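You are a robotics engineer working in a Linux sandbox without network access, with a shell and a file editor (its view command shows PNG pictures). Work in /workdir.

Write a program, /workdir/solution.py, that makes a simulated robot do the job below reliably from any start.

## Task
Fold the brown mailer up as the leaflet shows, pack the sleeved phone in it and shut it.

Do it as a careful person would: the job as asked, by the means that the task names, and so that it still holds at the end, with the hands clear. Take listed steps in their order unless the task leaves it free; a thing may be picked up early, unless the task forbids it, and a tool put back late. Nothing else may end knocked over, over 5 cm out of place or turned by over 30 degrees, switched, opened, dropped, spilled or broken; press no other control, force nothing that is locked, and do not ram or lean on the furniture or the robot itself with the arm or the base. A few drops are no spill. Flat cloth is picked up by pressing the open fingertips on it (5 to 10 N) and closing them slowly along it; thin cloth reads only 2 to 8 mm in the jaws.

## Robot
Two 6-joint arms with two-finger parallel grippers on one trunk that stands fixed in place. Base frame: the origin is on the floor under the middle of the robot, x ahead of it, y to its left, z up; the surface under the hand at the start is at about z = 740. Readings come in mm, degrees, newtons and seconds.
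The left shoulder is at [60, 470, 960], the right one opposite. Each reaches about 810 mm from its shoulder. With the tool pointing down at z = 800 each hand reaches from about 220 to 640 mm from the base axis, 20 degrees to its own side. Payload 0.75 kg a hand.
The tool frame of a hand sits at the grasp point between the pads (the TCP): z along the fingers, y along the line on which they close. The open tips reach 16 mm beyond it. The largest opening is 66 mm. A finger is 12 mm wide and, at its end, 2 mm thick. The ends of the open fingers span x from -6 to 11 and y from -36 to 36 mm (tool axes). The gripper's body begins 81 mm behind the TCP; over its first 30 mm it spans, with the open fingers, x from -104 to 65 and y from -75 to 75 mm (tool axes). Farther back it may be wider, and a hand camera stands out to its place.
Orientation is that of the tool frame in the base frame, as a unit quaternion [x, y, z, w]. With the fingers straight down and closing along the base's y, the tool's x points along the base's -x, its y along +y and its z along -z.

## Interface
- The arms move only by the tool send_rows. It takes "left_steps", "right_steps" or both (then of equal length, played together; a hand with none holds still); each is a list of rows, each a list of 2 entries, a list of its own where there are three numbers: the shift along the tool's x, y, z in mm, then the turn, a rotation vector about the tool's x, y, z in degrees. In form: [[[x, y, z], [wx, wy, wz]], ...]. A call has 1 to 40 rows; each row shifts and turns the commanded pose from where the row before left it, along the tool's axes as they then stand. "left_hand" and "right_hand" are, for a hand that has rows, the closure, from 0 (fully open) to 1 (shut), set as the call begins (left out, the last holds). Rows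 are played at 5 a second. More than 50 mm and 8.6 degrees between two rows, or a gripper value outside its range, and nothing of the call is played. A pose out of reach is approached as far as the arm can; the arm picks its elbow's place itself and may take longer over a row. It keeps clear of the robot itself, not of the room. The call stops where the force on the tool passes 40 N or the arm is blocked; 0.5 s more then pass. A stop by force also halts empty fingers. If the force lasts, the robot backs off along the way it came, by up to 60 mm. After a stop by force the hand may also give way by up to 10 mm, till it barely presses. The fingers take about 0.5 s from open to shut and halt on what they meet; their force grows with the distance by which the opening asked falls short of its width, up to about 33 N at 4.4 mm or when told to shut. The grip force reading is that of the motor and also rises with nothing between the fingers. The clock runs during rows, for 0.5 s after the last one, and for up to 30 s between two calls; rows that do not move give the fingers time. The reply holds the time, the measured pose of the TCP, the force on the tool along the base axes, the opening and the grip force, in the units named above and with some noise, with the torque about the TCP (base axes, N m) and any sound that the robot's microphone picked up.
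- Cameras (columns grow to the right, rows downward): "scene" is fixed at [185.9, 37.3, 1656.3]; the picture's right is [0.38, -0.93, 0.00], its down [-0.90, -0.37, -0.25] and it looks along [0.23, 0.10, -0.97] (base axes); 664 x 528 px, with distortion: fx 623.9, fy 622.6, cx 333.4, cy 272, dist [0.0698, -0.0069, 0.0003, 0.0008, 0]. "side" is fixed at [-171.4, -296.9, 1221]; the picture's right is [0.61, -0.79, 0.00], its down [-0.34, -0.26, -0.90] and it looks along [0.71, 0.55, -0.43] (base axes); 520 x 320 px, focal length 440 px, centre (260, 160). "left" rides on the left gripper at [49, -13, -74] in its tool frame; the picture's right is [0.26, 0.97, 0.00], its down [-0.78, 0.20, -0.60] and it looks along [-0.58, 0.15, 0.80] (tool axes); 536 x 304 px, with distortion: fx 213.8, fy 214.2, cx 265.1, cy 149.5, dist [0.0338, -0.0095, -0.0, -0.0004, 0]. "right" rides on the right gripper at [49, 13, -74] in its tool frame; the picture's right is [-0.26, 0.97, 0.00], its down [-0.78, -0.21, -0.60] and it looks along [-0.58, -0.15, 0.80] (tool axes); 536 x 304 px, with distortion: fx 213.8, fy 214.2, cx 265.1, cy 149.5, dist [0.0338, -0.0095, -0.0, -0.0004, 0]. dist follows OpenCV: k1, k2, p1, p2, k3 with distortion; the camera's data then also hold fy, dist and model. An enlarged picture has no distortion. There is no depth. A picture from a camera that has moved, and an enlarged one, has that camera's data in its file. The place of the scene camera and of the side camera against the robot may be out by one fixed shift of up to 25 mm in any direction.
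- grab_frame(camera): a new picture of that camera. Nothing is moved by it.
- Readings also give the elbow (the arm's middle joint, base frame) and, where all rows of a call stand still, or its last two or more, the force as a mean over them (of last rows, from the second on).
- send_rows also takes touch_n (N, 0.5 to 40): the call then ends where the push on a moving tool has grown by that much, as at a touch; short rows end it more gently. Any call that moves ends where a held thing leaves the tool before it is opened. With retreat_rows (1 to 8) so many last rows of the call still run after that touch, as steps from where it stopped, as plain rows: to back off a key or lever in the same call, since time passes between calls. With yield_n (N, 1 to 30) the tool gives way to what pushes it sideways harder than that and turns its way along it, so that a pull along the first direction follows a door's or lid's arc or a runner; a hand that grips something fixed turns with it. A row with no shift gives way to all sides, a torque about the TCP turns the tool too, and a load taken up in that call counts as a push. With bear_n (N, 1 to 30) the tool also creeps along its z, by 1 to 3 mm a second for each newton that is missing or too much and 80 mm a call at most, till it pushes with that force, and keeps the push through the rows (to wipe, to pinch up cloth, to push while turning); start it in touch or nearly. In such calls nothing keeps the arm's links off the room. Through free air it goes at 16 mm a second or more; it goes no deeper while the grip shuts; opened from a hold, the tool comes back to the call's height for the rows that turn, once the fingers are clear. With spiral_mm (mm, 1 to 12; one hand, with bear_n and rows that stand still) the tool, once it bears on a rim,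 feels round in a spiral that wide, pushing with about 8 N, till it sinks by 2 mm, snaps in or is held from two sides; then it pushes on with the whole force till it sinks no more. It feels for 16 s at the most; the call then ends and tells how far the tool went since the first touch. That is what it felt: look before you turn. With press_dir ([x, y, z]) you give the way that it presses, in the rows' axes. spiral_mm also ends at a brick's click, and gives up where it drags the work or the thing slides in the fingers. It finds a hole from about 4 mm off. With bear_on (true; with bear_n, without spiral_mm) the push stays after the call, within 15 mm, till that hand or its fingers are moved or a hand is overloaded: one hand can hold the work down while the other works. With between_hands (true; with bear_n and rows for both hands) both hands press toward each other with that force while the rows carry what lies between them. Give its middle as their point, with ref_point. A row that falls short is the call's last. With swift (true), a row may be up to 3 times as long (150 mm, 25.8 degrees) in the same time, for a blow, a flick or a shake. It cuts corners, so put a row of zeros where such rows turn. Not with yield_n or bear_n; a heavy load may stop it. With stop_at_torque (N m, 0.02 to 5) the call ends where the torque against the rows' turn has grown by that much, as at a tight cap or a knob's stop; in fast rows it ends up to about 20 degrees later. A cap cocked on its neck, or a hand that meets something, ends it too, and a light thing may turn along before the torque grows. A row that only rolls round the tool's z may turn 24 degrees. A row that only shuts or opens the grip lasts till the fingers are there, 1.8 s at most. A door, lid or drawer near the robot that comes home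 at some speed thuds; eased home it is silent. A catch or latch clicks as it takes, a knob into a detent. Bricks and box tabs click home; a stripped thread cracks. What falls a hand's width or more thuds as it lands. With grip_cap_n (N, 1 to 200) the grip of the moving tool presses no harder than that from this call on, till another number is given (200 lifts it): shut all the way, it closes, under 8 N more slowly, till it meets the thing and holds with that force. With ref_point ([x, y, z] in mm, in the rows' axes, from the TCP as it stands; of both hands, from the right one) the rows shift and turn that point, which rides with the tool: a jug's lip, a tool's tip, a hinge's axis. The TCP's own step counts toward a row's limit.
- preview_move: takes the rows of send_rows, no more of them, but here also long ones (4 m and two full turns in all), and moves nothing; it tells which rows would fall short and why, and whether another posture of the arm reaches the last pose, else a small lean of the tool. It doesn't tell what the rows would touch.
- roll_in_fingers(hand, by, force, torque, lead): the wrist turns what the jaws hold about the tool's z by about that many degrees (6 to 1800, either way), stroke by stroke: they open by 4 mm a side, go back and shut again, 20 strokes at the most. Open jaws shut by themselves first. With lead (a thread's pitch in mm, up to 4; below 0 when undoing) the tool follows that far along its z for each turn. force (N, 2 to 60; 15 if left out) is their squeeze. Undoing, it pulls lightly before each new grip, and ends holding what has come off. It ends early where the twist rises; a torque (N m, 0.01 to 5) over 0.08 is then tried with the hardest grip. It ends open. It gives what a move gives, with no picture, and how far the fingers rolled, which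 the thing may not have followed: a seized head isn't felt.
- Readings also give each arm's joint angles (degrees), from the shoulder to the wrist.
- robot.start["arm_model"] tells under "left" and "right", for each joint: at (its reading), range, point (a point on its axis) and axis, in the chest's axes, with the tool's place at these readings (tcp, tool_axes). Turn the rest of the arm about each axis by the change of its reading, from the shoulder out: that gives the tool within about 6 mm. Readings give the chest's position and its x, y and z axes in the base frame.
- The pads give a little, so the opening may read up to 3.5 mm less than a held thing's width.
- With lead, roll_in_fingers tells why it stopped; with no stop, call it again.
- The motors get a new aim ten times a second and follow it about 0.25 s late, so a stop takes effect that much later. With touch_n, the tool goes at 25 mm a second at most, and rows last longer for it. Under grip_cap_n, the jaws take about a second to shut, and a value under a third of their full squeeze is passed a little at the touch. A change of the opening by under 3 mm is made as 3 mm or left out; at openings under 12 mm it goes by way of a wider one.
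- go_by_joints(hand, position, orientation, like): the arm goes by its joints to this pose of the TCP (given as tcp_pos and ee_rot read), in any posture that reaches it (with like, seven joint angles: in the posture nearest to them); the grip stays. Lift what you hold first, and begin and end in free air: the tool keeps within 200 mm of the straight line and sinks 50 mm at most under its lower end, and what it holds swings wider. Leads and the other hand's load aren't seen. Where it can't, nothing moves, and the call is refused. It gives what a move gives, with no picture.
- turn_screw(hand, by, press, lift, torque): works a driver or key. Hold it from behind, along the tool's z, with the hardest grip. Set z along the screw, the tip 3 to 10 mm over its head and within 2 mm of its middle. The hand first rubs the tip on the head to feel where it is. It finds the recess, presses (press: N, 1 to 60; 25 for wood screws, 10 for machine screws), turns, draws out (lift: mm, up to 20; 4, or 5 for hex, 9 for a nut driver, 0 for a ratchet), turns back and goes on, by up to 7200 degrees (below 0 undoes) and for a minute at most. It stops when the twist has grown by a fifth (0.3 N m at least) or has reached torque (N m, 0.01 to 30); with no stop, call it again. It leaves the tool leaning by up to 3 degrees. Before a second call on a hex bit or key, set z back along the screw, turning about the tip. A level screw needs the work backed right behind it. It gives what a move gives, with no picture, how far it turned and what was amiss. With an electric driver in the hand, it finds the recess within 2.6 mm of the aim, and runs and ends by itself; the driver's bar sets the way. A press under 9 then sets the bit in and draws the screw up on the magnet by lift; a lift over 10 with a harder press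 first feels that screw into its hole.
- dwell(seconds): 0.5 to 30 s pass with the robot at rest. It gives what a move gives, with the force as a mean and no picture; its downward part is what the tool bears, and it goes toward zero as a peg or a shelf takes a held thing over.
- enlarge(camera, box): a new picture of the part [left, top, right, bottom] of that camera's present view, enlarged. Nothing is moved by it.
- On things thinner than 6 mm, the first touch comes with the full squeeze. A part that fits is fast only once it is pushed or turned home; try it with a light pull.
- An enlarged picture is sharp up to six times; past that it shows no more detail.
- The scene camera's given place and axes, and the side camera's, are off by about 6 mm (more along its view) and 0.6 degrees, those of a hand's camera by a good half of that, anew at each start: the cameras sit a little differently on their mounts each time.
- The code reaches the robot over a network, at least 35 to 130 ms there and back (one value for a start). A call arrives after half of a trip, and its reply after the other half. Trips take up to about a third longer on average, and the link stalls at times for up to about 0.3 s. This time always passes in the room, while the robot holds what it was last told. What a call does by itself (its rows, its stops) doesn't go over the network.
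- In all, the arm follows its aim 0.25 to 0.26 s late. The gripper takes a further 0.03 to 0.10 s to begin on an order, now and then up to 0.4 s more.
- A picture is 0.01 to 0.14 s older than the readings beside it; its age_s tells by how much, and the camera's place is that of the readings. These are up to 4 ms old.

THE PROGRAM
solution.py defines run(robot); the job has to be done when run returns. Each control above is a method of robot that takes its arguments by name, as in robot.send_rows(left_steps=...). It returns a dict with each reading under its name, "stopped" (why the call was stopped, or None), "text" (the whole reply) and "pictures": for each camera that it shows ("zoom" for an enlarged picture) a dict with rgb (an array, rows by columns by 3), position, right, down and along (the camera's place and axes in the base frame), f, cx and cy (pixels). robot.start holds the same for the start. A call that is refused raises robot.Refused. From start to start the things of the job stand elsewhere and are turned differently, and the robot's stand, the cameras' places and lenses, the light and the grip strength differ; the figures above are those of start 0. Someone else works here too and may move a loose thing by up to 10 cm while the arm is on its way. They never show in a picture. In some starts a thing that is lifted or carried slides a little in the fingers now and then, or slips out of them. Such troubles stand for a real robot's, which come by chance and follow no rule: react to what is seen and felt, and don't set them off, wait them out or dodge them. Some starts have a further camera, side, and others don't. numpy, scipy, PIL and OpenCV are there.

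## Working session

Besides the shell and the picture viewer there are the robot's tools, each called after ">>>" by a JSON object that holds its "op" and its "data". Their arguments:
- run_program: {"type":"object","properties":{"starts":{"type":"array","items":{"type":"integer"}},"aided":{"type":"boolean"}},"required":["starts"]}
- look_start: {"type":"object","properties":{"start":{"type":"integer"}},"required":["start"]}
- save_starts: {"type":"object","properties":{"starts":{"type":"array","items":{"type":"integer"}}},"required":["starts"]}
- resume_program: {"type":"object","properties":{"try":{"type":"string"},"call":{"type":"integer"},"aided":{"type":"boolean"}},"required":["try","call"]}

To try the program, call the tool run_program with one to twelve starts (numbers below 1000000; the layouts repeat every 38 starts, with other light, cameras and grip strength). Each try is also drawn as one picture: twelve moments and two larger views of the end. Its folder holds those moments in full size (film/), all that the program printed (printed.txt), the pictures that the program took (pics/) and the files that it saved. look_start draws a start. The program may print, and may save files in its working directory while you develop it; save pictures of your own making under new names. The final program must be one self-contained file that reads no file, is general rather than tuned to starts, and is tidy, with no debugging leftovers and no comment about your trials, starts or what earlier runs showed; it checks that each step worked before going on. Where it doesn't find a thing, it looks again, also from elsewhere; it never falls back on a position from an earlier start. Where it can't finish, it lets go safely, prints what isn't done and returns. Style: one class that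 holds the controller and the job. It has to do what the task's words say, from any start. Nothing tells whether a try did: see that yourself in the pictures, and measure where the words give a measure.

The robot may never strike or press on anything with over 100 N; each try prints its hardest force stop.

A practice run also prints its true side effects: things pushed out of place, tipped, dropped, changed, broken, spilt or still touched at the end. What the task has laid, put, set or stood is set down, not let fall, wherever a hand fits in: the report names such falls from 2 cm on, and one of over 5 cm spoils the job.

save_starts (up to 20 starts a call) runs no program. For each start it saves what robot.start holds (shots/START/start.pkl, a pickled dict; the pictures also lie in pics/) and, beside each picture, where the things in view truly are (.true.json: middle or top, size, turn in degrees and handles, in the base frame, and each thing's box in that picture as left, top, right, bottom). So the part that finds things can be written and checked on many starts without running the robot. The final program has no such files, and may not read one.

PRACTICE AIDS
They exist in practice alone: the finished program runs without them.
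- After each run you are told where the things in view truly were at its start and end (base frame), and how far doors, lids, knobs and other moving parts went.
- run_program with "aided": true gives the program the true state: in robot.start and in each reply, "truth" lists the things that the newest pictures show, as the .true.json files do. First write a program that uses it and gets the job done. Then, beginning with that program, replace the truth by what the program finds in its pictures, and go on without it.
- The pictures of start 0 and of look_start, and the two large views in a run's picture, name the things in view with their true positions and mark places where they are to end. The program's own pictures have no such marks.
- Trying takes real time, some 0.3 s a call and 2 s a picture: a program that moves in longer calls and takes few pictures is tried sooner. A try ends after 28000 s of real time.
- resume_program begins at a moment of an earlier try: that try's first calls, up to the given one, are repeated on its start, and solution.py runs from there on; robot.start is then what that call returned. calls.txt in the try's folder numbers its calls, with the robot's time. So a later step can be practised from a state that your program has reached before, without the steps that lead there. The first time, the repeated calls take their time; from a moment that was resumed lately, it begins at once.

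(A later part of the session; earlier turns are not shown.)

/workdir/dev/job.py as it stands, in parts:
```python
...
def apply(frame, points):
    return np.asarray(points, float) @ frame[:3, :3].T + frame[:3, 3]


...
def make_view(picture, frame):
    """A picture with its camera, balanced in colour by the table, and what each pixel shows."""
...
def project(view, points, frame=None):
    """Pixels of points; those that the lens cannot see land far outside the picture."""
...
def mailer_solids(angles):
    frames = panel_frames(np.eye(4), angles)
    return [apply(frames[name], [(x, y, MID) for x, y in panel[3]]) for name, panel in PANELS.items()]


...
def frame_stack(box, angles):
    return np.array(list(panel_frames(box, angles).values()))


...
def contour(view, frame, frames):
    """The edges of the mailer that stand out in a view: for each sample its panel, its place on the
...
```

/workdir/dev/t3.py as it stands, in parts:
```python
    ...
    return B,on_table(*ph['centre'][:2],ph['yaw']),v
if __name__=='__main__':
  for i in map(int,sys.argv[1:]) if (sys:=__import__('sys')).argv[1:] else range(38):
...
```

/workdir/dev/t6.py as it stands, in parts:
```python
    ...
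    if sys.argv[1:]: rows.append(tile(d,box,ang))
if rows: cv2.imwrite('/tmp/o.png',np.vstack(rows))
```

```bash
cd /workdir/runs; for s in 43 44; do echo == $s; cut -c1-220 083_start$s/out.txt; done
```

```text
== 43
adjust 0.22 [ 0.3 -0.3  0.4 -1.4  1.6 -1.5 -4.7 -0.5  0.1  0.1  0.2  0.2  0.4  0.4 -0.3 -0.4  0.9 -0.5 -2.9  0.   1.8 -0.1  0.1  0.1  3.9 -4.7  0.5]
GAUGE [-5.3  1.5] 0.28
tray [380. -54.] 102.0 0.82
STEP slide the tray aside 0
phone [380. -54.] 96.0 0.7
tray [ 380. -306.] 102.0 0.53
STEP lay the blank ready 0
STEP lay the blank ready 1
STEP lay the blank ready 2
STOP stopped in row 15 (right hand): the force on the tool passed its limit
lay the blank ready: stopped in row 15 (right hand): the force on the tool passed its limit at 40 N (the readings are from after the stop); the commanded pose is now the measured one
STEP lay the blank ready 3
STEP lay the blank ready 4
STEP lay the blank ready 5
adjust 0.34 [ 0.1 -0.1  0.4 -1.4  1.6 -1.7 -5.  -0.1 -0.7  0.2  0.2  0.3  0.3  0.3 -0.2 -0.4  0.9 -0.5 -3.  -0.4  3.5 -0.2  0.2  0.2  2.8 -4.5  0.5 -0.3  0.4 -0. ]
GAUGE [-4.4  3. ] 0.17
DUMP prepare 252
STEP lift the front wall 0
STOP stopped in row 5 (right hand): the held thing left the tool; the comma
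LOOK1 1.00 [322.  18.] -1.4 e[-0.1 -0.5] 0.2 front 14/15
STEP lift the tuck flap 0
LOOK2 1.00 [323.  22.] -1.0 e[-0.1 -0.3] 0.1 tuck -0/0
STEP lift the tuck flap 1
LOOK3 1.00 [322.  20.] -0.9 e[-0.1 -0.4] 0.2 tuck -0/0
STEP lift the tuck flap 2
LOOK4 1.00 [320.  10.] -2.0 e[-0.1 -0.5] 0.1 tuck 13/13
STEP raise the front wall 0
LOOK5 0.96 [320.   8.] -1.7 e[ 0.  -0.8] -0.1 front 90/88 Lfe -17/-15 Rfe -17/-15
STEP lift the back wall 0
LOOK6 0.95 [321.   8.] -1.8 e[ 0.7 -2.4] -0.1 back 45/45 tuck 17/18
STEP raise the back wall 0
STEP move the mailer 0
LOOK7 0.89 [320.  72.] -89.3 e[0.6 1. ] 0.4 front 86/88 Lfe -20/-31
LOOK8 0.94 [313.  72.] -87.0 e[ 1.6 -0.2] 0.2 back 86/86 Lfe -28/-31 Lbe -7/-7 Rbe -7
DUMP raise_walls 463
STEP fold the right back ear 0
STEP move the mailer 0
LOOK9 0.97 [366.  17.] -89.6 e[ 0.5 -0.2] 0.2 
LOOK10 0.98 [368.  16.] -89.4 e[0.4 0.3] 0.5 back 81 Rbe 86/86
STEP fold the right front ear 0
LOOK11 0.97 [370.  14.] -89.4 e[0.3 0.4] 0.2 front 81 Rfe 86/86
STEP fold the left back ear 0
LOOK12 0.97 [372.  16.] -89.5 e[0.5 0.6] 0.1 Lbe 85/86
STEP fold the left front ear 0
STOP stopped in row 6 (left hand): the force on the tool passed its limit a
fold the left front ear: stopped in row 6 (left hand): the force on the tool passed its limit at 47 N (the readings are from after the stop); the commanded pose is now the measured one
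LOOK13 0.98 [376.  16.] -90.2 e[0.5 0.7] 0.1 front 85 Lfe -30/-31
STEP fold the left front ear 1
STOP stopped in row 5 (left hand): the force on the tool passed its limit a
fold the left front ear: stopped in row 5 (left hand): the force on the tool passed its limit at 58 N (the readings are from after the stop); the commanded pose is now the measured one
LOOK14 0.97 [376.  17.] -91.0 e[0.4 0.2] 0.0 Lfe -27/-28
STEP fold the left front ear 2
STOP stopped in row 6 (left hand): the force on the tool passed its limit a
fold the left front ear: stopped in row 6 (left hand): the force on the tool passed its limit at 47 N (the readings are from after the stop); the commanded pose is now the measured one
LOOK15 0.98 [379.  17.] -91.2 e[0.3 0.6] 0.3 Lfe -22/-23
STEP fold the left front ear 3
STOP stopped in row 6 (left hand): the force on the tool passed its limit a
fold the left front ear: stopped in row 6 (left hand): the force on the tool passed its limit at 40 N (the readings are from after the stop); the commanded pose is now the measured one
LOOK16 0.99 [379.  19.] -91.4 e[0.6 0.3] 0.4 Lfe 4/4
NOT DONE could not fold the left front ear
DUMP fail 646
== 44
adjust 0.23 [  1.3  -0.3   0.3  -3.4  -1.    2.5   0.8  -2.7  -1.2   0.    0.2   0.   -0.9   0.2  -0.4   2.    0.9   1.4  -2.5  -3.3  -4.1   0.1  -0.2  -0.1  -5.4 -18.8  -0.1]
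GAUGE [1.8 0.8] -0.2
tray [362. -72.] 138.0 0.78
STEP slide the tray aside 0
phone [368. -72.] 144.0 0.7
tray [ 368. -336.] 144.0 0.78
STEP lay the blank ready 0
STEP lay the blank ready 1
STEP lay the blank ready 2
adjust 0.33 [  1.3  -0.3   0.3  -3.4  -0.9   2.5   0.6  -2.5  -2.1  -0.    0.2   0.   -0.9   0.1  -0.3   2.1   0.9   1.3  -2.8  -3.3  -3.8   0.1  -0.2  -0.   -5.3 -19.7   0.   -1.3  -0.2   0.1]
GAUGE [0.1 1.7] -0.22
DUMP prepare 184
STEP lift the front wall 0
LOOK1 0.99 [345.  21.] -0.1 e[-0.2 -0.2] 0.1 front 15/16
STEP lift the tuck flap 0
LOOK2 0.99 [343.  20.] -0.6 e[-0.  -0.9] 0.1 tuck 18/18
STEP raise the front wall 0
LOOK3 0.96 [345.  18.] -0.4 e[-0.2 -1.1] -0.2 front 89/88 Lfe -15/-14 Rfe -15
STEP lift the back wall 0
LOOK4 0.96 [345.  17.] -0.6 e[-0.4 -2.2] -0.4 back 47/47
STEP raise the back wall 0
STEP move the mailer 0
LOOK5 0.96 [318.  68.] -89.4 e[1.3 0.3] -0.3 
LOOK6 0.96 [312.  69.] -87.3 e[ 1.4 -0.3] 0.1 back 89 Lbe -11/-11 Rbe -11
DUMP raise_walls 356
STEP fold the right back ear 0
STEP move the mailer 0
LOOK7 0.97 [366.  16.] -89.1 e[ 1.  -0.2] 0.2 
LOOK8 0.96 [368.  14.] -88.9 e[ 1.2 -0.5] 0.2 back 83 Rbe 89/87
STEP fold the right front ear 0
LOOK9 0.96 [370.  13.] -88.8 e[ 1.1 -0.1] 0.0 front 81 Rfe 87/86
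STEP fold the left back ear 0
LOOK10 0.97 [371.  14.] -88.9 e[1.  0.1] 0.1 Lbe 83/83
STEP fold the left front ear 0
STOP stopped in row 6 (left hand): the force on the tool passed its limit a
fold the left front ear: stopped in row 6 (left hand): the force on the tool passed its limit at 40 N (the readings are from after the stop); the commanded pose is now the measured one
LOOK11 0.97 [373.  17.] -89.6 e[0.7 0.4] -0.0 front 85 Lfe -13/-14
STEP fold the left front ear 1
STOP stopped in row 6 (left hand): the force on the tool passed its limit a
fold the left front ear: stopped in row 6 (left hand): the force on the tool passed its limit at 40 N (the readings are from after the stop); the commanded pose is now the measured one
LOOK12 0.99 [372.  18.] -90.8 e[ 0.7 -0.1] 0.1 Lfe 1/0
STEP fold the left front ear 2
LOOK13 0.99 [373.  20.] -90.7 e[0.8 0.2] 0.2 front 81 Lfe 91/89
DUMP fold_ears 527
STEP lift the right side flap 0
STEP move the mailer 0
LOOK14 0.98 [345.  40.] -90.2 e[0.8 0.1] -0.0 front 87
STOP stopped in row 3 (right hand): the held thing left the tool; the comma
LOOK15 0.98 [346.  43.] -90.1 e[ 1.  -0.3] -0.2 Router -0 Rtop 8/0 Rinner 10/19
STEP raise the right side wall 0
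LOOK16 0.98 [346.  42.] -90.2 e[ 1.  -0.3] 0.3 back 86 Router 51/51 Rtop 52/54 Rinner 31/27
STEP latch the right side wall 0
HEARD click, click
LOOK17 0.99 [347.  39.] -90.2 e[ 1.  -0.3] 0.3 back 89 Router 91/89 Rtop 95/85 Rinner 60
STEP lift the left side flap 0
STEP move the mailer 0
LOOK18 0.98 [350.   1.] -89.2 e[ 0.3 -0.1] 0.1 
LOOK19 0.98 [350.  -2.] -89.0 e[ 0.8 -0.3] 0.2 Louter 0/-0 Ltop -4/-0 Linner 20/18
STEP raise the left side wall 0
LOOK20 0.97 [350.   1.] -88.9 e[ 0.6 -0.7] 0.1 Louter 52/51 Ltop 38/58 Linner 40/19
STEP latch the left side wall 0
HEARD click, click
LOOK21 0.98 [351.   3.] -88.9 e[ 0.5 -1.1] 0.1 Louter 89/89 Ltop 96/87 Linner 35/92
DUMP fold_sides 762
phone [ 362. -342.] 144.0 0.75
STEP pack the phone 0
STEP move the mailer 0
LOOK22 0.98 [363.  -6.] -90.1 e[ 0.7 -0.3] 0.1 
phone [ 362. -342.] 144.0 0.74
PHONE [ 365. -338.] 142 (array([ 364.8, -336.4]), 143.0)
LOOK23 0.98 [360.  -6.] -90.1 e[ 0.7 -0.4] 0.2 
phone [368.   0.] 174.0 0.65
DUMP pack_phone 810
STEP bend the left wing 0
LOOK24 0.98 [356.  -7.] -89.4 e[ 1.  -0.3] 0.2 Lwing 89/89
STEP bend the right wing 0
LOOK25 0.98 [353.  -7.] -89.6 e[ 0.7 -0.4] 0.1 Rwing 97/93
STEP bend the tuck flap 0
LOOK26 0.98 [352.  -8.] -89.6 e[ 1.2 -0.6] 0.1 tuck 12
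STEP bend the tuck flap 1
LOOK27 0.98 [356.  -7.] -88.6 e[0.6 0. ] 0.4 lid -0 tuck 26
STEP bend the tuck flap 2
LOOK28 0.93 [360.  -8.] -86.3 e[ 0.5 -0.6] 0.2 tuck -1
STEP bend the tuck flap 3
LOOK29 0.99 [366.  -9.] -83.0 e[ 0.4 -0.3] 0.2 tuck 15
NOT DONE could not bend the tuck flap
DUMP fail 949
```

```bash
cd /workdir/runs; for s in 45 46; do echo == $s; cut -c1-220 083_start$s/out.txt; done
```

```text
== 45
adjust 0.36 [ 0.3  0.2 -0.2 -3.6  1.6 -1.7 -0.8 -1.   1.2  0.   0.1  0.1  1.4  0.6 -0.9 -2.  -1.4  2.5 -0.  -1.9 -1.4  0.1 -0.2 -0.1  7.2  7.6  0.3]
GAUGE [1.2 7. ] 0.61
tray [ 524. -156.] 108.0 0.83
STEP slide the tray aside 0
phone [ 524. -156.] 108.0 0.73
tray [ 398. -312.] 108.0 0.44
STEP lay the blank ready 0
STEP lay the blank ready 1
adjust 0.43 [ 0.5  0.2 -0.  -3.7  1.6 -1.3 -1.1 -0.6 -0.1  0.1  0.1  0.1  1.6  0.5 -0.7 -2.1 -1.4  2.5 -0.5 -1.8 -1.5  0.1 -0.1 -0.   6.7  5.8  0.5 -3.3  0.   0.1]
GAUGE [-0.1  6.9] 0.94
DUMP prepare 161
STEP lift the front wall 0
STOP stopped in row 3 (right hand): the held thing left the tool; the comma
LOOK1 0.98 [345.  25.] -1.9 e[ 0.1 -0.7] 0.0 front 17/17
STEP lift the tuck flap 0
LOOK2 0.98 [345.  20.] -2.1 e[ 0.4 -0.7] 0.0 tuck 17/17
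STEP raise the front wall 0
LOOK3 0.97 [347.  19.] -2.2 e[ 0.4 -0.8] -0.2 front 88/90 Lfe -22/-22 Rfe -22
STEP lift the back wall 0
LOOK4 0.97 [349.  19.] -2.1 e[ 1.7 -1.5] -0.2 back 47/47
STEP raise the back wall 0
STEP move the mailer 0
LOOK5 0.97 [319.  74.] -89.4 e[0.9 0.9] 0.1 
LOOK6 0.63 [311.  76.] 93.8 e[0.8 0.2] 179.8 back 46/87 Lfe -15/-22 Lbe 0/-11 Rfe -15/-22 Rbe 32
STEP raise the back wall 1
STEP move the mailer 0
STOP stopped in row 4 (left hand): the held thing left the tool; the comman
LOOK7 0.51 [318.  70.] -90.0 e[-37.8  31.3] 173.8 back 46/69 lid 0/38 tuck 16/34 Rfe -15/-22 Rbe 32/-5
raise the back wall: the mailer was not found
LOOK8 0.67 [341. 144.] 96.3 e[33.1  0.8] 0.1 back 96/69 lid -1/38 tuck 15/34 Lbe 75 Rfe -15/-22 Rbe 33/-5
DUMP raise_walls 375
STEP fold the right back ear 0
STEP move the mailer 0
move the mailer: the right hand cannot reach so far
LOOK9 0.64 [343. 114.] 95.9 e[3.7 1.6] -0.3 back 97/69 lid -1/38 tuck 15/34 Lfe -21 Rfe -21/-22 Rbe 33/-5
STEP move the mailer 1
move the mailer: the right hand cannot reach so far
LOOK10 0.64 [343. 114.] 95.9 e[3.3 1.7] -0.3 back 97/69 lid -2/38 tuck 15/34 Rbe 33/-5
STEP move the mailer 2
move the mailer: the right hand cannot reach so far
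LOOK11 0.63 [343. 114.] 95.9 e[3.3 1.6] -0.3 back 98/69 lid -2/38 tuck 15/34 Rbe 33/-5
STEP move the mailer 3
move the mailer: the right hand cannot reach so far
LOOK12 0.64 [343. 114.] 96.0 e[3.1 1.8] -0.2 back 98/69 lid -2/38 tuck 15/34 Rbe 33/-5
fold the right back ear: could not move the mailer
LOOK13 0.64 [343. 114.] 95.9 e[3.2 1.9] -0.3 back 98/69 lid -3/38 tuck 15/34 Rbe 33/-5
STEP fold the right back ear 1
STEP move the mailer 0
move the mailer: the right hand cannot reach so far
LOOK14 0.63 [343. 114.] 95.9 e[3.2 1.7] -0.3 back 98/69 lid -3/38 tuck 15/34 Rbe 33/-5
STEP move the mailer 1
move the mailer: the right hand cannot reach so far
LOOK15 0.65 [343. 114.] 95.9 e[3.4 1.7] -0.3 back 99/69 lid -3/38 tuck 15/34 Rbe 33/-5
STEP move the mailer 2
move the mailer: the right hand cannot reach so far
LOOK16 0.64 [343. 114.] 95.9 e[3.2 1.8] -0.3 back 99/69 lid -4/38 tuck 15/34 Rbe 33/-5
STEP move the mailer 3
move the mailer: the right hand cannot reach so far
LOOK17 0.63 [343. 114.] 95.9 e[3.3 1.8] -0.3 back 99/69 lid -4/38 tuck 16/34 Rbe 33/-5
fold the right back ear: could not move the mailer
LOOK18 0.64 [343. 114.] 95.9 e[3.5 1.7] -0.3 back 99/69 lid -4/38 tuck 16/34 Rbe 33/-5
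STEP fold the right back ear 2
STEP move the mailer 0
move the mailer: the right hand cannot reach so far
LOOK19 0.64 [343. 114.] 95.9 e[3.1 1.8] -0.3 back 99/69 lid -4/38 tuck 16/34 Rbe 33/-5
STEP move the mailer 1
move the mailer: the right hand cannot reach so far
LOOK20 0.64 [343. 114.] 95.9 e[3.4 1.5] -0.3 back 99/69 lid -4/38 tuck 16/34 Rbe 33/-5
STEP move the mailer 2
move the mailer: the right hand cannot reach so far
LOOK21 0.64 [343. 114.] 95.9 e[3.2 1.7] -0.3 back 99/69 lid -4/38 tuck 16/34 Rbe 33/-5
STEP move the mailer 3
move the mailer: the right hand cannot reach so far
LOOK22 0.64 [343. 114.] 95.9 e[3.5 1.6] -0.3 back 99/69 lid -4/38 tuck 16/34 Rbe 33/-5
fold the right back ear: could not move the mailer
LOOK23 0.64 [343. 114.] 95.9 e[3.3 1.7] -0.3 back 99/69 lid -4/38 tuck 17/34 Rbe 33/-5
STEP fold the right back ear 3
STEP move the mailer 0
move the mailer: the right hand cannot reach so far
LOOK24 0.65 [343. 114.] 95.9 e[3.4 1.6] -0.3 back 99/69 lid -4/38 tuck 17/34 Rbe 33/-5
STEP move the mailer 1
move the mailer: the right hand cannot reach so far
LOOK25 0.63 [343. 114.] 95.9 e[3.3 1.7] -0.3 back 99/69 lid -4/38 tuck 17/34 Rbe 33/-5
STEP move the mailer 2
move the mailer: the right hand cannot reach so far
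LOOK26 0.64 [343. 114.] 95.9 e[3.  1.7] -0.3 back 99/69 lid -4/38 tuck 17/34 Rbe 33/-5
STEP move the mailer 3
move the mailer: the right hand cannot reach so far
LOOK27 0.64 [343. 114.] 95.9 e[2.8 2. ] -0.3 back 99/69 lid -4/38 tuck 17/34 Rbe 33/-5
fold the right back ear: could not move the mailer
LOOK28 0.65 [343. 114.] 95.9 e[2.9 1.8] -0.3 back 99/69 lid -4/38 tuck 17/34 Rbe 33/-5
NOT DONE could not fold the right back ear
DUMP fail 439
== 46
shot right 0.32
adjust 20.09 [  2.5   0.4  -0.8  -1.    0.8  -2.2   0.2  -2.5   7.9   0.1   0.2   0.2   1.7  -4.3   5.1   9.4  -5.   -0.5 -15.8  -0.3  -5.    0.7  -3.5  -0.9 -11.6   5.6  -1.4]
GAUGE [ -6.8 -11.3] -2.16
tray [344. -90.] 60.0 0.75
STEP slide the tray aside 0
phone [350. -90.] 60.0 0.6
tray [344. -84.] 60.0 0.75
STEP slide the tray aside 1
phone [344. -84.] 60.0 0.57
tray [350. -84.] 60.0 0.75
STEP slide the tray aside 2
phone [350. -84.] 60.0 0.58
tray [350. -78.] 60.0 0.75
STEP slide the tray aside 3
phone [344. -78.] 60.0 0.6
tray [350. -78.] 60.0 0.75
NOT DONE could not slide the tray aside
DUMP fail 107
```

```bash
cd /workdir/runs; ls 083_start43 083_start43/film | head -80; grep -n "" 083_start43/trace.txt | sed -n '1,200p' | cut -c1-200 | grep -n -A12 "left front ear" | head -70
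```

```text
083_start43:
calls.txt
fail.pkl
film
film.png
log.txt
look01.pk
look02.pk
look03.pk
look04.pk
look05.pk
look06.pk
look07.pk
look08.pk
look09.pk
look10.pk
look11.pk
look12.pk
look13.pk
look14.pk
look15.pk
look16.pk
out.txt
pics
prepare.pkl
printed.txt
raise_walls.pkl
solution.py
trace.txt

083_start43/film:
00_0s.png
01_87s.png
02_195s.png
03_404s.png
04_501s.png
05_647s.png
06_803s.png
07_868s.png
08_985s.png
09_1059s.png
10_1119s.png
11_1176s.png
111:111:565 STEP fold the left front ear 0
112:112:585 STEP fold the left front ear 1
113:113:605 STEP fold the left front ear 2
114:114:625 STEP fold the left front ear 3
```

```bash
cd /workdir/runs; sed -n '565,586p' 083_start43/calls.txt | cut -c1-260; ls 083_start43/pics | tail -30; sed -n '95,112p' 083_start43/trace.txt | cut -c1-200
```

```text
565 1054.1 s enlarge
566 1057.4 s send_rows
567 1059.3 s send_rows
568 1059.4 s grab_frame
569 1061.3 s send_rows
570 1062.8 s send_rows
571 1064.2 s send_rows
572 1066.7 s send_rows
573 1068.3 s send_rows
574 1069.9 s send_rows
575 1071.2 s send_rows
576 1073.2 s send_rows
577 1074.9 s send_rows
578 1076.7 s go_by_joints
579 1078.1 s send_rows
580 1080.0 s send_rows
581 1081.8 s send_rows
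582 1083.6 s go_by_joints
583 1083.6 s grab_frame
584 1083.9 s enlarge
585 1084.0 s enlarge
586 1087.4 s send_rows
622_scene.json
622_scene.png
623_zoom.json
623_zoom.png
624_zoom.json
624_zoom.png
627_scene.json
627_scene.png
642_scene.json
642_scene.png
643_zoom.json
643_zoom.png
644_zoom.json
644_zoom.png
647_scene.json
647_scene.png
662_scene.json
662_scene.png
663_zoom.json
663_zoom.png
664_zoom.json
664_zoom.png
667_scene.json
667_scene.png
682_scene.json
682_scene.png
683_zoom.json
683_zoom.png
684_zoom.json
684_zoom.png
493 held pt [61.5 29.6 20.6] err [ 0.8  0.1 -0.1] w 0.0 g 22.8 F [-1.9  1.7 -4.1] oF [-2.7 -1.9 19. ] {}
495 off pt [140.6  19.8  50. ] err [ 1.5 -1.7 -2.4] w 0.0 g 22.5 F [-3.1  3.8 -3.9] oF [-4.2 -2.8 18.3] {}
507 STEP fold the right front ear 0
517 bend pt [126.7 -44.8  13.2] err [-0.5  2.2  0.4] w 24.5 g 0.5 F [ 5.8 -6.2  1.7] oF [-2.1 -2.5 17.9] {}
518 bend pt [108.5 -22.3  15.9] err [-0.7  1.   1.5] w 24.5 g 0.4 F [ 6.  -4.7  2.3] oF [-2.4 -2.6 19. ] {}
519 bend pt [ 81.9 -20.1  14. ] err [-1.8 -1.5  0.2] w 24.5 g 0.4 F [ 5.6 -4.7  2.3] oF [-2.1 -2.8 18.3] {}
520 bend pt [ 64.5 -27.   12.5] err [-0.7 -1.8 -1.4] w 24.5 g 0.0 F [ 7.6 -4.5  1. ] oF [-1.3 -2.8 18.8] {}
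522 held pt [ 62.3 -26.1  14.9] err [-2.3 -1.6 -0.3] w 24.5 g 0.2 F [ 3.9 -1.9  1.4] oF [-2.2 -2.1 19.3] {}
524 off pt [112.  -23.7  57.5] err [ 0.9 -0.2 -1.8] w 24.5 g 0.1 F [-5.9  3.8 -2.8] oF [-2.2 -2.2 17.8] {}
535 STEP fold the left back ear 0
546 bend pt [-129.3   52.1   16.9] err [ 1.2 -2.6 -0.6] w 0.0 g 23.6 F [ 2.6  5.7 -4. ] oF [ 5.3 -4.6 21.5] {}
547 bend pt [-110.4   24.1   21.5] err [ 1.4 -2.6 -1.4] w 0.0 g 23.6 F [ 0.9  5.9 -4.2] oF [ 4.3 -3.1 21.5] {}
548 bend pt [-83.6  21.2  25.6] err [ 1.1 -0.6  1.1] w 0.0 g 23.0 F [ 1.5  3.3 -3. ] oF [ 3.8 -3.3 20. ] {}
549 bend pt [-61.3  33.7  19.9] err [ 1.1  1.3 -1.1] w 0.0 g 23.4 F [-4.8 -4.   3.4] oF [ 3.6 -3.1 20.4] {}
551 held pt [-62.2  31.4  22.4] err [0.1 0.6 0.4] w 0.0 g 24.2 F [ 2.1  2.1 -3.5] oF [ 3.3 -2.6 20.2] {}
553 off pt [-139.3   21.6   52.8] err [-0.1 -1.6 -2.4] w 0.0 g 23.9 F [ 3.1  4.1 -4.9] oF [ 4.1 -3.  20.2] {}
565 STEP fold the left front ear 0
585 STEP fold the left front ear 1
```

```bash
cd /workdir; cat > solution.py <<'E'
import sys; sys.path.insert(0,'/workdir/dev')
from dj import *
def run(robot):
    print(robot.start['text'][:1500])
    ims=[]
    for c in ('left','right'):
        r=robot.enlarge(camera=c,box=[130,50,410,260]); ims.append(cv2.resize(r['pictures']['zoom']['rgb'][...,::-1],(640,480)))
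        print([(t['name'],t.get('now')) for t in r.get('truth',[])])
    cv2.imwrite('s.png',np.hstack(ims))
E
```

```text
(no output)
```

>>> {"op": "resume_program", "data": {"try": "083_start43", "call": 574, "aided": true}}

```text
start 43: the program ran to its end; ended at 1070 s after 2 calls; force stops 2, the hardest at 47 N; side effects: rb tray was pushed out of place; return box left front ear is still touched; return box right side is still touched; picture: runs/084_start43/film.png
truly, at the start (base frame, mm): brown mailer middle [272.0, 241.0, 741.0], turned -84.0 degrees; sleeved phone middle [383.0, -57.0, 756.0], turned -80.0 degrees; brown mailer inside top [276.0, 241.0, 743.0], turned -84.0 degrees; brown mailer right inner wall middle [291.0, 74.0, 741.0], turned to 0.0 degrees (shut 90.0, open 0.0); brown mailer right wall top middle [288.0, 100.0, 741.0], turned to 0.0 degrees (shut 90.0, open 0.0); brown mailer right outer wall middle [285.0, 125.0, 741.0], turned to 0.0 degrees (shut 90.0, open 0.0); blue parts tray middle [383.0, -57.0, 745.0], turned -80.0 degrees; brown mailer right front ear middle [210.0, 120.0, 741.0], turned to -0.0 degrees (shut 90.0, open 0.0); brown mailer right back ear middle [360.0, 136.0, 741.0], turned to 0.0 degrees (shut 90.0, open 0.0); brown mailer left back ear middle [335.0, 361.0, 741.0], turned to 0.0 degrees (shut 90.0, open 0.0); brown mailer left lid wing middle [414.0, 355.0, 741.0], turned to 0.0 degrees (shut 90.0, open 0.0); brown mailer left wall top middle [257.0, 382.0, 741.0], turned to 0.0 degrees (shut 90.0, open 0.0); brown mailer left inner wall middle [254.0, 407.0, 741.0], turned to 0.0 degrees (shut 90.0, open 0.0); brown mailer left outer wall middle [260.0, 356.0, 741.0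], turned to 0.0 degrees (shut 90.0, open 0.0); brown mailer right lid wing middle [436.0, 160.0, 741.0], turned to 0.0 degrees (shut 90.0, open 0.0); brown mailer lid middle [423.0, 257.0, 741.0], turned to -0.0 degrees (shut 90.0, open 0.0)
truly, at the end (base frame, mm): brown mailer middle [379.0, 13.0, 741.0], turned -90.0 degrees; sleeved phone middle [383.0, -303.0, 756.0], turned -79.0 degrees; brown mailer inside top [383.0, 13.0, 743.0], turned -90.0 degrees; brown mailer right outer wall middle [378.0, -103.0, 741.0], turned to -0.0 degrees (shut 90.0, open 0.0); brown mailer right wall top middle [378.0, -129.0, 741.0], turned to 0.4 degrees (shut 90.0, open 0.0); brown mailer left front ear middle [310.0, 123.0, 760.0], turned to -32.8 degrees (shut 90.0, open 0.0); brown mailer right back ear middle [414.0, -79.0, 767.0], turned to 85.7 degrees (shut 90.0, open 0.0); brown mailer right front ear middle [343.0, -79.0, 767.0], turned to 86.0 degrees (shut 90.0, open 0.0); brown mailer right inner wall middle [378.0, -154.0, 742.0], turned to -0.0 degrees (shut 90.0, open 0.0); brown mailer left outer wall middle [380.0, 129.0, 742.0], turned to 0.4 degrees (shut 90.0, open 0.0); brown mailer right lid wing middle [451.0, -86.0, 839.0], turned to 0.3 degrees (shut 90.0, open 0.0); brown mailer left wall top middle [380.0, 155.0, 742.0], turned to 0.4 degrees (shut 90.0, open 0.0); brown mailer front wall middle [321.0, 13.0, 763.0], turned to 79.0 degrees (shut 90.0, open 0.0); brown mailer left inner wall middle [380.0, 180.0, 742.0], turned to -0.0 degrees (shut 90.0, open 0.0); brown mailer left back ear middle [415.0, 104.0, 767.0], turned to 85.8 degrees (shut 90.0, open 0.0); brown mailer back wall middle [438.0, 12.0, 764.0], turned to 78.8 degrees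 (shut 90.0, open 0.0)
truly, parts that move: brown mailer right inner wall turns from 90 (shut) to 0 (open) degrees: 0 at the start, -0.2 to 0.2 on the way, -0 at the end; brown mailer right wall top turns from 90 (shut) to 0 (open) degrees: 0 at the start, -0.1 to 0.4 on the way, 0.4 at the end; brown mailer right outer wall turns from 90 (shut) to 0 (open) degrees: 0 at the start, -0.1 to 0.5 on the way, -0 at the end; brown mailer right front ear turns from 90 (shut) to 0 (open) degrees: -0 at the start, -31.4 to 146 on the way, 86 at the end; brown mailer right back ear turns from 90 (shut) to 0 (open) degrees: 0 at the start, -19.5 to 148.3 on the way, 85.7 at the end; brown mailer left back ear turns from 90 (shut) to 0 (open) degrees: 0 at the start, -19.5 to 151.3 on the way, 85.8 at the end; brown mailer left lid wing turns from 90 (shut) to 0 (open) degrees: 0 at the start, 0 to 0.2 on the way, 0.2 at the end; brown mailer left wall top turns from 90 (shut) to 0 (open) degrees: 0 at the start, 0 to 0.4 on the way, 0.4 at the end
time_s: 1069.9
left_tcp_pos: [290.6, 111.6, 795.8]
left_ee_rot: [0.68, 0.731, 0.023, 0.057]
left_ft_force: [-0.5, -0.7, 3.8]
left_moment: [-0.12, -0.14, -0.02]
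left_opening: 23.8
left_gripper_force: 0.1
left_joint angles: [59.3, 27.0, 0.0, 106.5, -6.6, 41.2, -21.8]
left_elbow: [156.8, 307.2, 1200.0]
right_tcp_pos: [379.9, -104.0, 760.0]
right_ee_rot: [-0.647, 0.662, 0.263, 0.27]
right_ft_force: [-1.0, -4.8, 6.9]
right_moment: [-0.06, 0.0, -0.02]
right_opening: 39.8
right_gripper_force: 0.6
right_joint angles: [35.6, 38.3, 0.0, 110.1, 88.1, 34.0, -131.4]
right_elbow: [249.0, -335.0, 1157.9]
left joints allow a turn about the tool's z of: [150.0, -190.0]
chest position: [-0.2, -0.1, 960.0]
chest axes: [[1.0, 0.0, 0.0003], [0.0, 1.0, 0.0001], [-0.0003, -0.0001, 1.0]]
stops so far: 2, the hardest at 47 N
stopped in row 6 (left hand): the force on the tool passed its limit at 47 N (the readings are from after the stop); the commanded pose is now the measured one
[('brown mailer', None), ('sleeved phone', None), ('brown mailer inside', None), ('brown mailer right outer wall', -0.0), ('brown mailer right wall top', 0.4), ('brown mailer left front ear', -32.8), ('brown mailer right back ear', 85.7), ('brown mailer right front ear', 86.0), ('brown mailer right inner wall', -0.0), ('brown mailer left outer wall', 0.4), ('brown mailer right lid wing', 0.3), ('brown mailer left wall top', 0.4), ('brown mailer front wall', 79.0), ('brown mailer left inner wall', -0.0), ('brown mailer left back ear', 85.8), ('brown mailer back wall', 78.8)]
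[('brown mailer', None), ('sleeved phone', None), ('brown mailer inside', None), ('brown mailer right outer wall', -0.0), ('brown mailer right wall top', 0.4), ('brown mailer left front ear', -32.8), ('brown mailer right back ear', 85.7), ('brown mailer right front ear', 86.0), ('brown mailer right inner wall', -0.0), ('brown mailer left outer wall', 0.4), ('brown mailer right lid wing', 0.3), ('brown mailer left wall top', 0.4), ('brown mailer front wall', 79.0), ('brown mailer left inner wall', -0.0), ('brown mailer left back ear', 85.8), ('brown mailer back wall', 78.8)]
```

View /workdir/runs/084_start43/s.png

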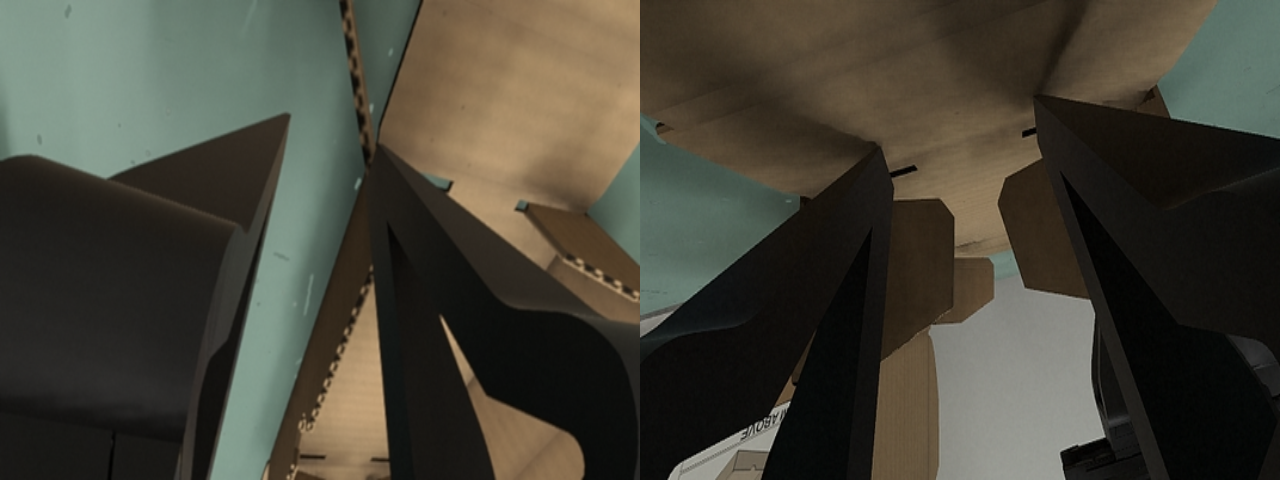

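```bash
cd /workdir/dev; cat > lk.py <<'E'
from dj import *
def path(k):
    r,n=k.rsplit('_',1); return glob.glob(f'/workdir/runs/{r.replace("_","_start")}*/look{int(n):02}.pk')[0]
def load(k):
    d=pickle.load(open(k if k.endswith('.pk') else path(k),'rb'))
    d['views']=[make_view(*d['pics'][n]) for n in ('scene','left','right') if n in d['pics']]
    return d
def tile(d,box=None,ang=None,cams=None,size=(480,384),draw=True,kinds=False):
    out=[]; box=d['box'] if box is None else box; ang=ang or d['angle']
    for i,(v,n) in enumerate(zip(d['views'],d['pics'])):
        fr=v.frame if cams is None else cams[i]
        im=np.clip(v.rgb,0,255).astype(np.uint8)[...,::-1]
        if kinds: im=np.array([(90,90,90),(90,150,90),(40,90,160),(230,230,230),(200,100,0),(200,150,255),(0,0,255),(0,255,255),(255,0,255)],np.uint8)[v.kinds]
        P=np.vstack(mailer_solids(ang)); px=project(v,apply(box,P),fr); px=px[px[:,0]>-999]; lo,hi=px.min(0),px.max(0); c=(lo+hi)/2; sc=min(size[0]/(hi-lo)[0],size[1]/(hi-lo)[1])/1.15
        M=np.array([[sc,0,size[0]/2-sc*c[0]],[0,sc,size[1]/2-sc*c[1]]]); im=cv2.warpAffine(im,M,size,flags=cv2.INTER_AREA)
        if draw:
            _,_,p,_,inner=contour(v,fr,frame_stack(box,ang))
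            for q,k in zip(p@M[:,:2].T+M[:,2],inner): cv2.circle(im,tuple(np.int32(q*16+8)),12,(255,255,0) if k else (0,0,255),-1,cv2.LINE_AA,4)
        out.append(im)
    out+=[out[0]*0]*(3-len(out))
    return np.hstack(out)
if __name__=='__main__':
    import sys
    ks=[a for a in sys.argv[1:] if a not in('k','n')]; cv2.imwrite('/tmp/o.png',np.vstack([tile(load(k),kinds='k' in sys.argv,draw='n' not in sys.argv) for k in ks]))
E
python3 lk.py 083_44_26 083_44_27 083_44_28; grep -A45 "bend the tuck flap 0" ../runs/083_start44/trace.txt | cut -c1-170
```

```text
872 STEP bend the tuck flap 0
877 bend pt [ 49.   -0.8 179.2] err [  2.1  -1.1 -15.4] w 0.0 g 23.3 F [-2.3  3.5 -0.8] oF [-0.2 -1.  -0.7] {}
878 bend pt [ 48.1  -3.1 186.7] err [  2.7  -2.3 -10.5] w 0.0 g 23.9 F [1.1 0.6 2.4] oF [ 0.5 -1.3  0.7] {}
879 bend pt [ 46.9   1.3 180.5] err [ 2.3 -1.3 -9.3] w 0.0 g 23.1 F [ 3.8 -4.4  2.8] oF [-1.4 -2.1  0.8] {}
880 bend pt [ 46.7   6.4 172.1] err [ 2.2 -0.6 -8.6] w 0.0 g 23.6 F [ 3.9 -4.8  2.8] oF [-0.7 -1.8  1.2] {}
881 bend pt [ 47.4  11.4 162.5] err [ 2.8 -1.4 -9.2] w 0.0 g 23.7 F [ 3.  -4.4  3.1] oF [-0.8 -1.2  0.1] {}
883 held pt [ 46.6  13.5 162.3] err [ 2.2  0.3 -9.4] w 0.0 g 23.5 F [ 1.7 -2.2  2.5] oF [ 0.4 -0.9  0.5] {}
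885 off pt [ 47.7  -2.4 210.3] err [ 0.5 -0.3 -2.1] w 0.0 g 23.3 F [ 1.6 -0.9 -3.5] oF [ 0.3 -0.8  1. ] {}
891 STEP bend the tuck flap 1
896 bend pt [ 47.7   3.5 196.6] err [ 0.4 -0.6 -2. ] w 0.0 g 23.9 F [-3.   3.6  4.4] oF [ 0.7 -0.8  0.6] {}
897 bend pt [ 47.7  -0.  194. ] err [0.7 0.5 2.4] w 0.0 g 23.5 F [ 1.6 -0.  11.1] oF [-0.2 -0.4  1. ] {}
898 bend pt [ 45.6  -1.9 180.1] err [-1.1 -2.3 -0.1] w 0.0 g 23.6 F [ 2.  -4.6  7.3] oF [-0.5 -1.1 -1.2] {}
899 bend pt [ 46.4   4.5 168.3] err [-1.5 -3.  -2.9] w 0.0 g 23.3 F [ 1.2 -5.3  6.7] oF [ 0.1 -1.3  0. ] {}
900 bend pt [ 46.9  12.2 164. ] err [-1.5 -2.8 -1.2] w 0.0 g 22.9 F [ 2.2 -6.1  7.3] oF [ 0.6 -0.1 -0.2] {}
902 held pt [ 47.4  13.9 162.5] err [-1.2 -1.1 -1.9] w 0.0 g 23.7 F [ 0.4 -3.3  6. ] oF [-0.  -0.3  0.4] {}
904 off pt [ 47.6  -1.9 209.9] err [ 0.4 -0.5 -2.7] w 0.0 g 23.4 F [ 2.1 -0.1 -3.8] oF [-0.2 -0.1  0.6] {}
910 STEP bend the tuck flap 2
915 bend pt [ 48.7  -0.6 189.4] err [ 1.8 -0.9 -7.7] w 0.0 g 20.9 F [-3.6  4.4 -2.9] oF [-0.4 -0.5 -1.2] {}
916 bend pt [ 47.6  -4.5 185. ] err [ 1.9 -1.7 -8. ] w 0.0 g 20.1 F [-1.6  1.4  2. ] oF [ 0.4 -0.8  1.4] {}
917 bend pt [ 47.3  -1.  176.9] err [ 2.1 -1.5 -9.1] w 0.0 g 20.8 F [ 3.1 -4.3  1.8] oF [-0.3  0.5 -0.2] {}
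918 bend pt [ 47.    3.6 170.5] err [ 2.1 -1.6 -8.6] w 0.0 g 20.8 F [ 3.5 -5.8  2.4] oF [ 0.5 -0.2  0.3] {}
919 bend pt [ 47.3  10.5 163.4] err [ 2.4 -1.6 -7.4] w 0.0 g 21.1 F [ 3.9 -5.5  2.4] oF [ 0.6 -0.4 -1.3] {}
921 held pt [ 45.8  11.8 162.9] err [ 1.2 -0.1 -7. ] w 0.0 g 20.8 F [ 1.5 -2.8  2. ] oF [-0.2 -0.4 -0.2] {}
923 off pt [ 47.1  -4.9 210.2] err [-0.1 -1.  -1.7] w 0.0 g 21.2 F [ 2.1 -0.2 -3.7] oF [0.4 0.6 0.3] {}
929 STEP bend the tuck flap 3
934 bend pt [ 47.9  23.5 197.7] err [ 0.8 -0.9 -9. ] w 0.0 g 23.3 F [-2.8  5.9 -2.1] oF [ 0.1 -0.3 -0.1] {}
935 bend pt [ 48.4   3.6 194.7] err [ 2.  -0.8 -9. ] w 0.0 g 23.9 F [-2.9  3.9 -0.4] oF [-0.4 -0.2 -0.5] {}
936 bend pt [ 47.1  -1.2 186.1] err [ 1.7 -1.4 -9. ] w 0.0 g 23.8 F [-1.7  1.6  1.6] oF [-0.3  0.6 -0.6] {}
937 bend pt [ 47.8   3.5 174.2] err [  2.5  -1.9 -10.3] w 0.0 g 23.6 F [ 3.9 -6.1  2.8] oF [0.1 0.3 0.3] {}
938 bend pt [ 46.6  13.  163.2] err [ 2.  -1.8 -9.7] w 0.0 g 23.6 F [ 4.1 -5.2  2.3] oF [-0.6  0.2 -1.1] {}
940 held pt [ 46.2  14.7 163.6] err [ 1.4 -0.2 -9.1] w 0.0 g 23.6 F [ 1.7 -2.6  1.4] oF [0.8 0.5 0.3] {}
942 off pt [ 47.5  -1.5 211.1] err [ 0.2 -0.7 -1.7] w 0.0 g 23.5 F [ 1.1 -1.  -3.7] oF [-0.1 -0.1 -0.2] {}
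```

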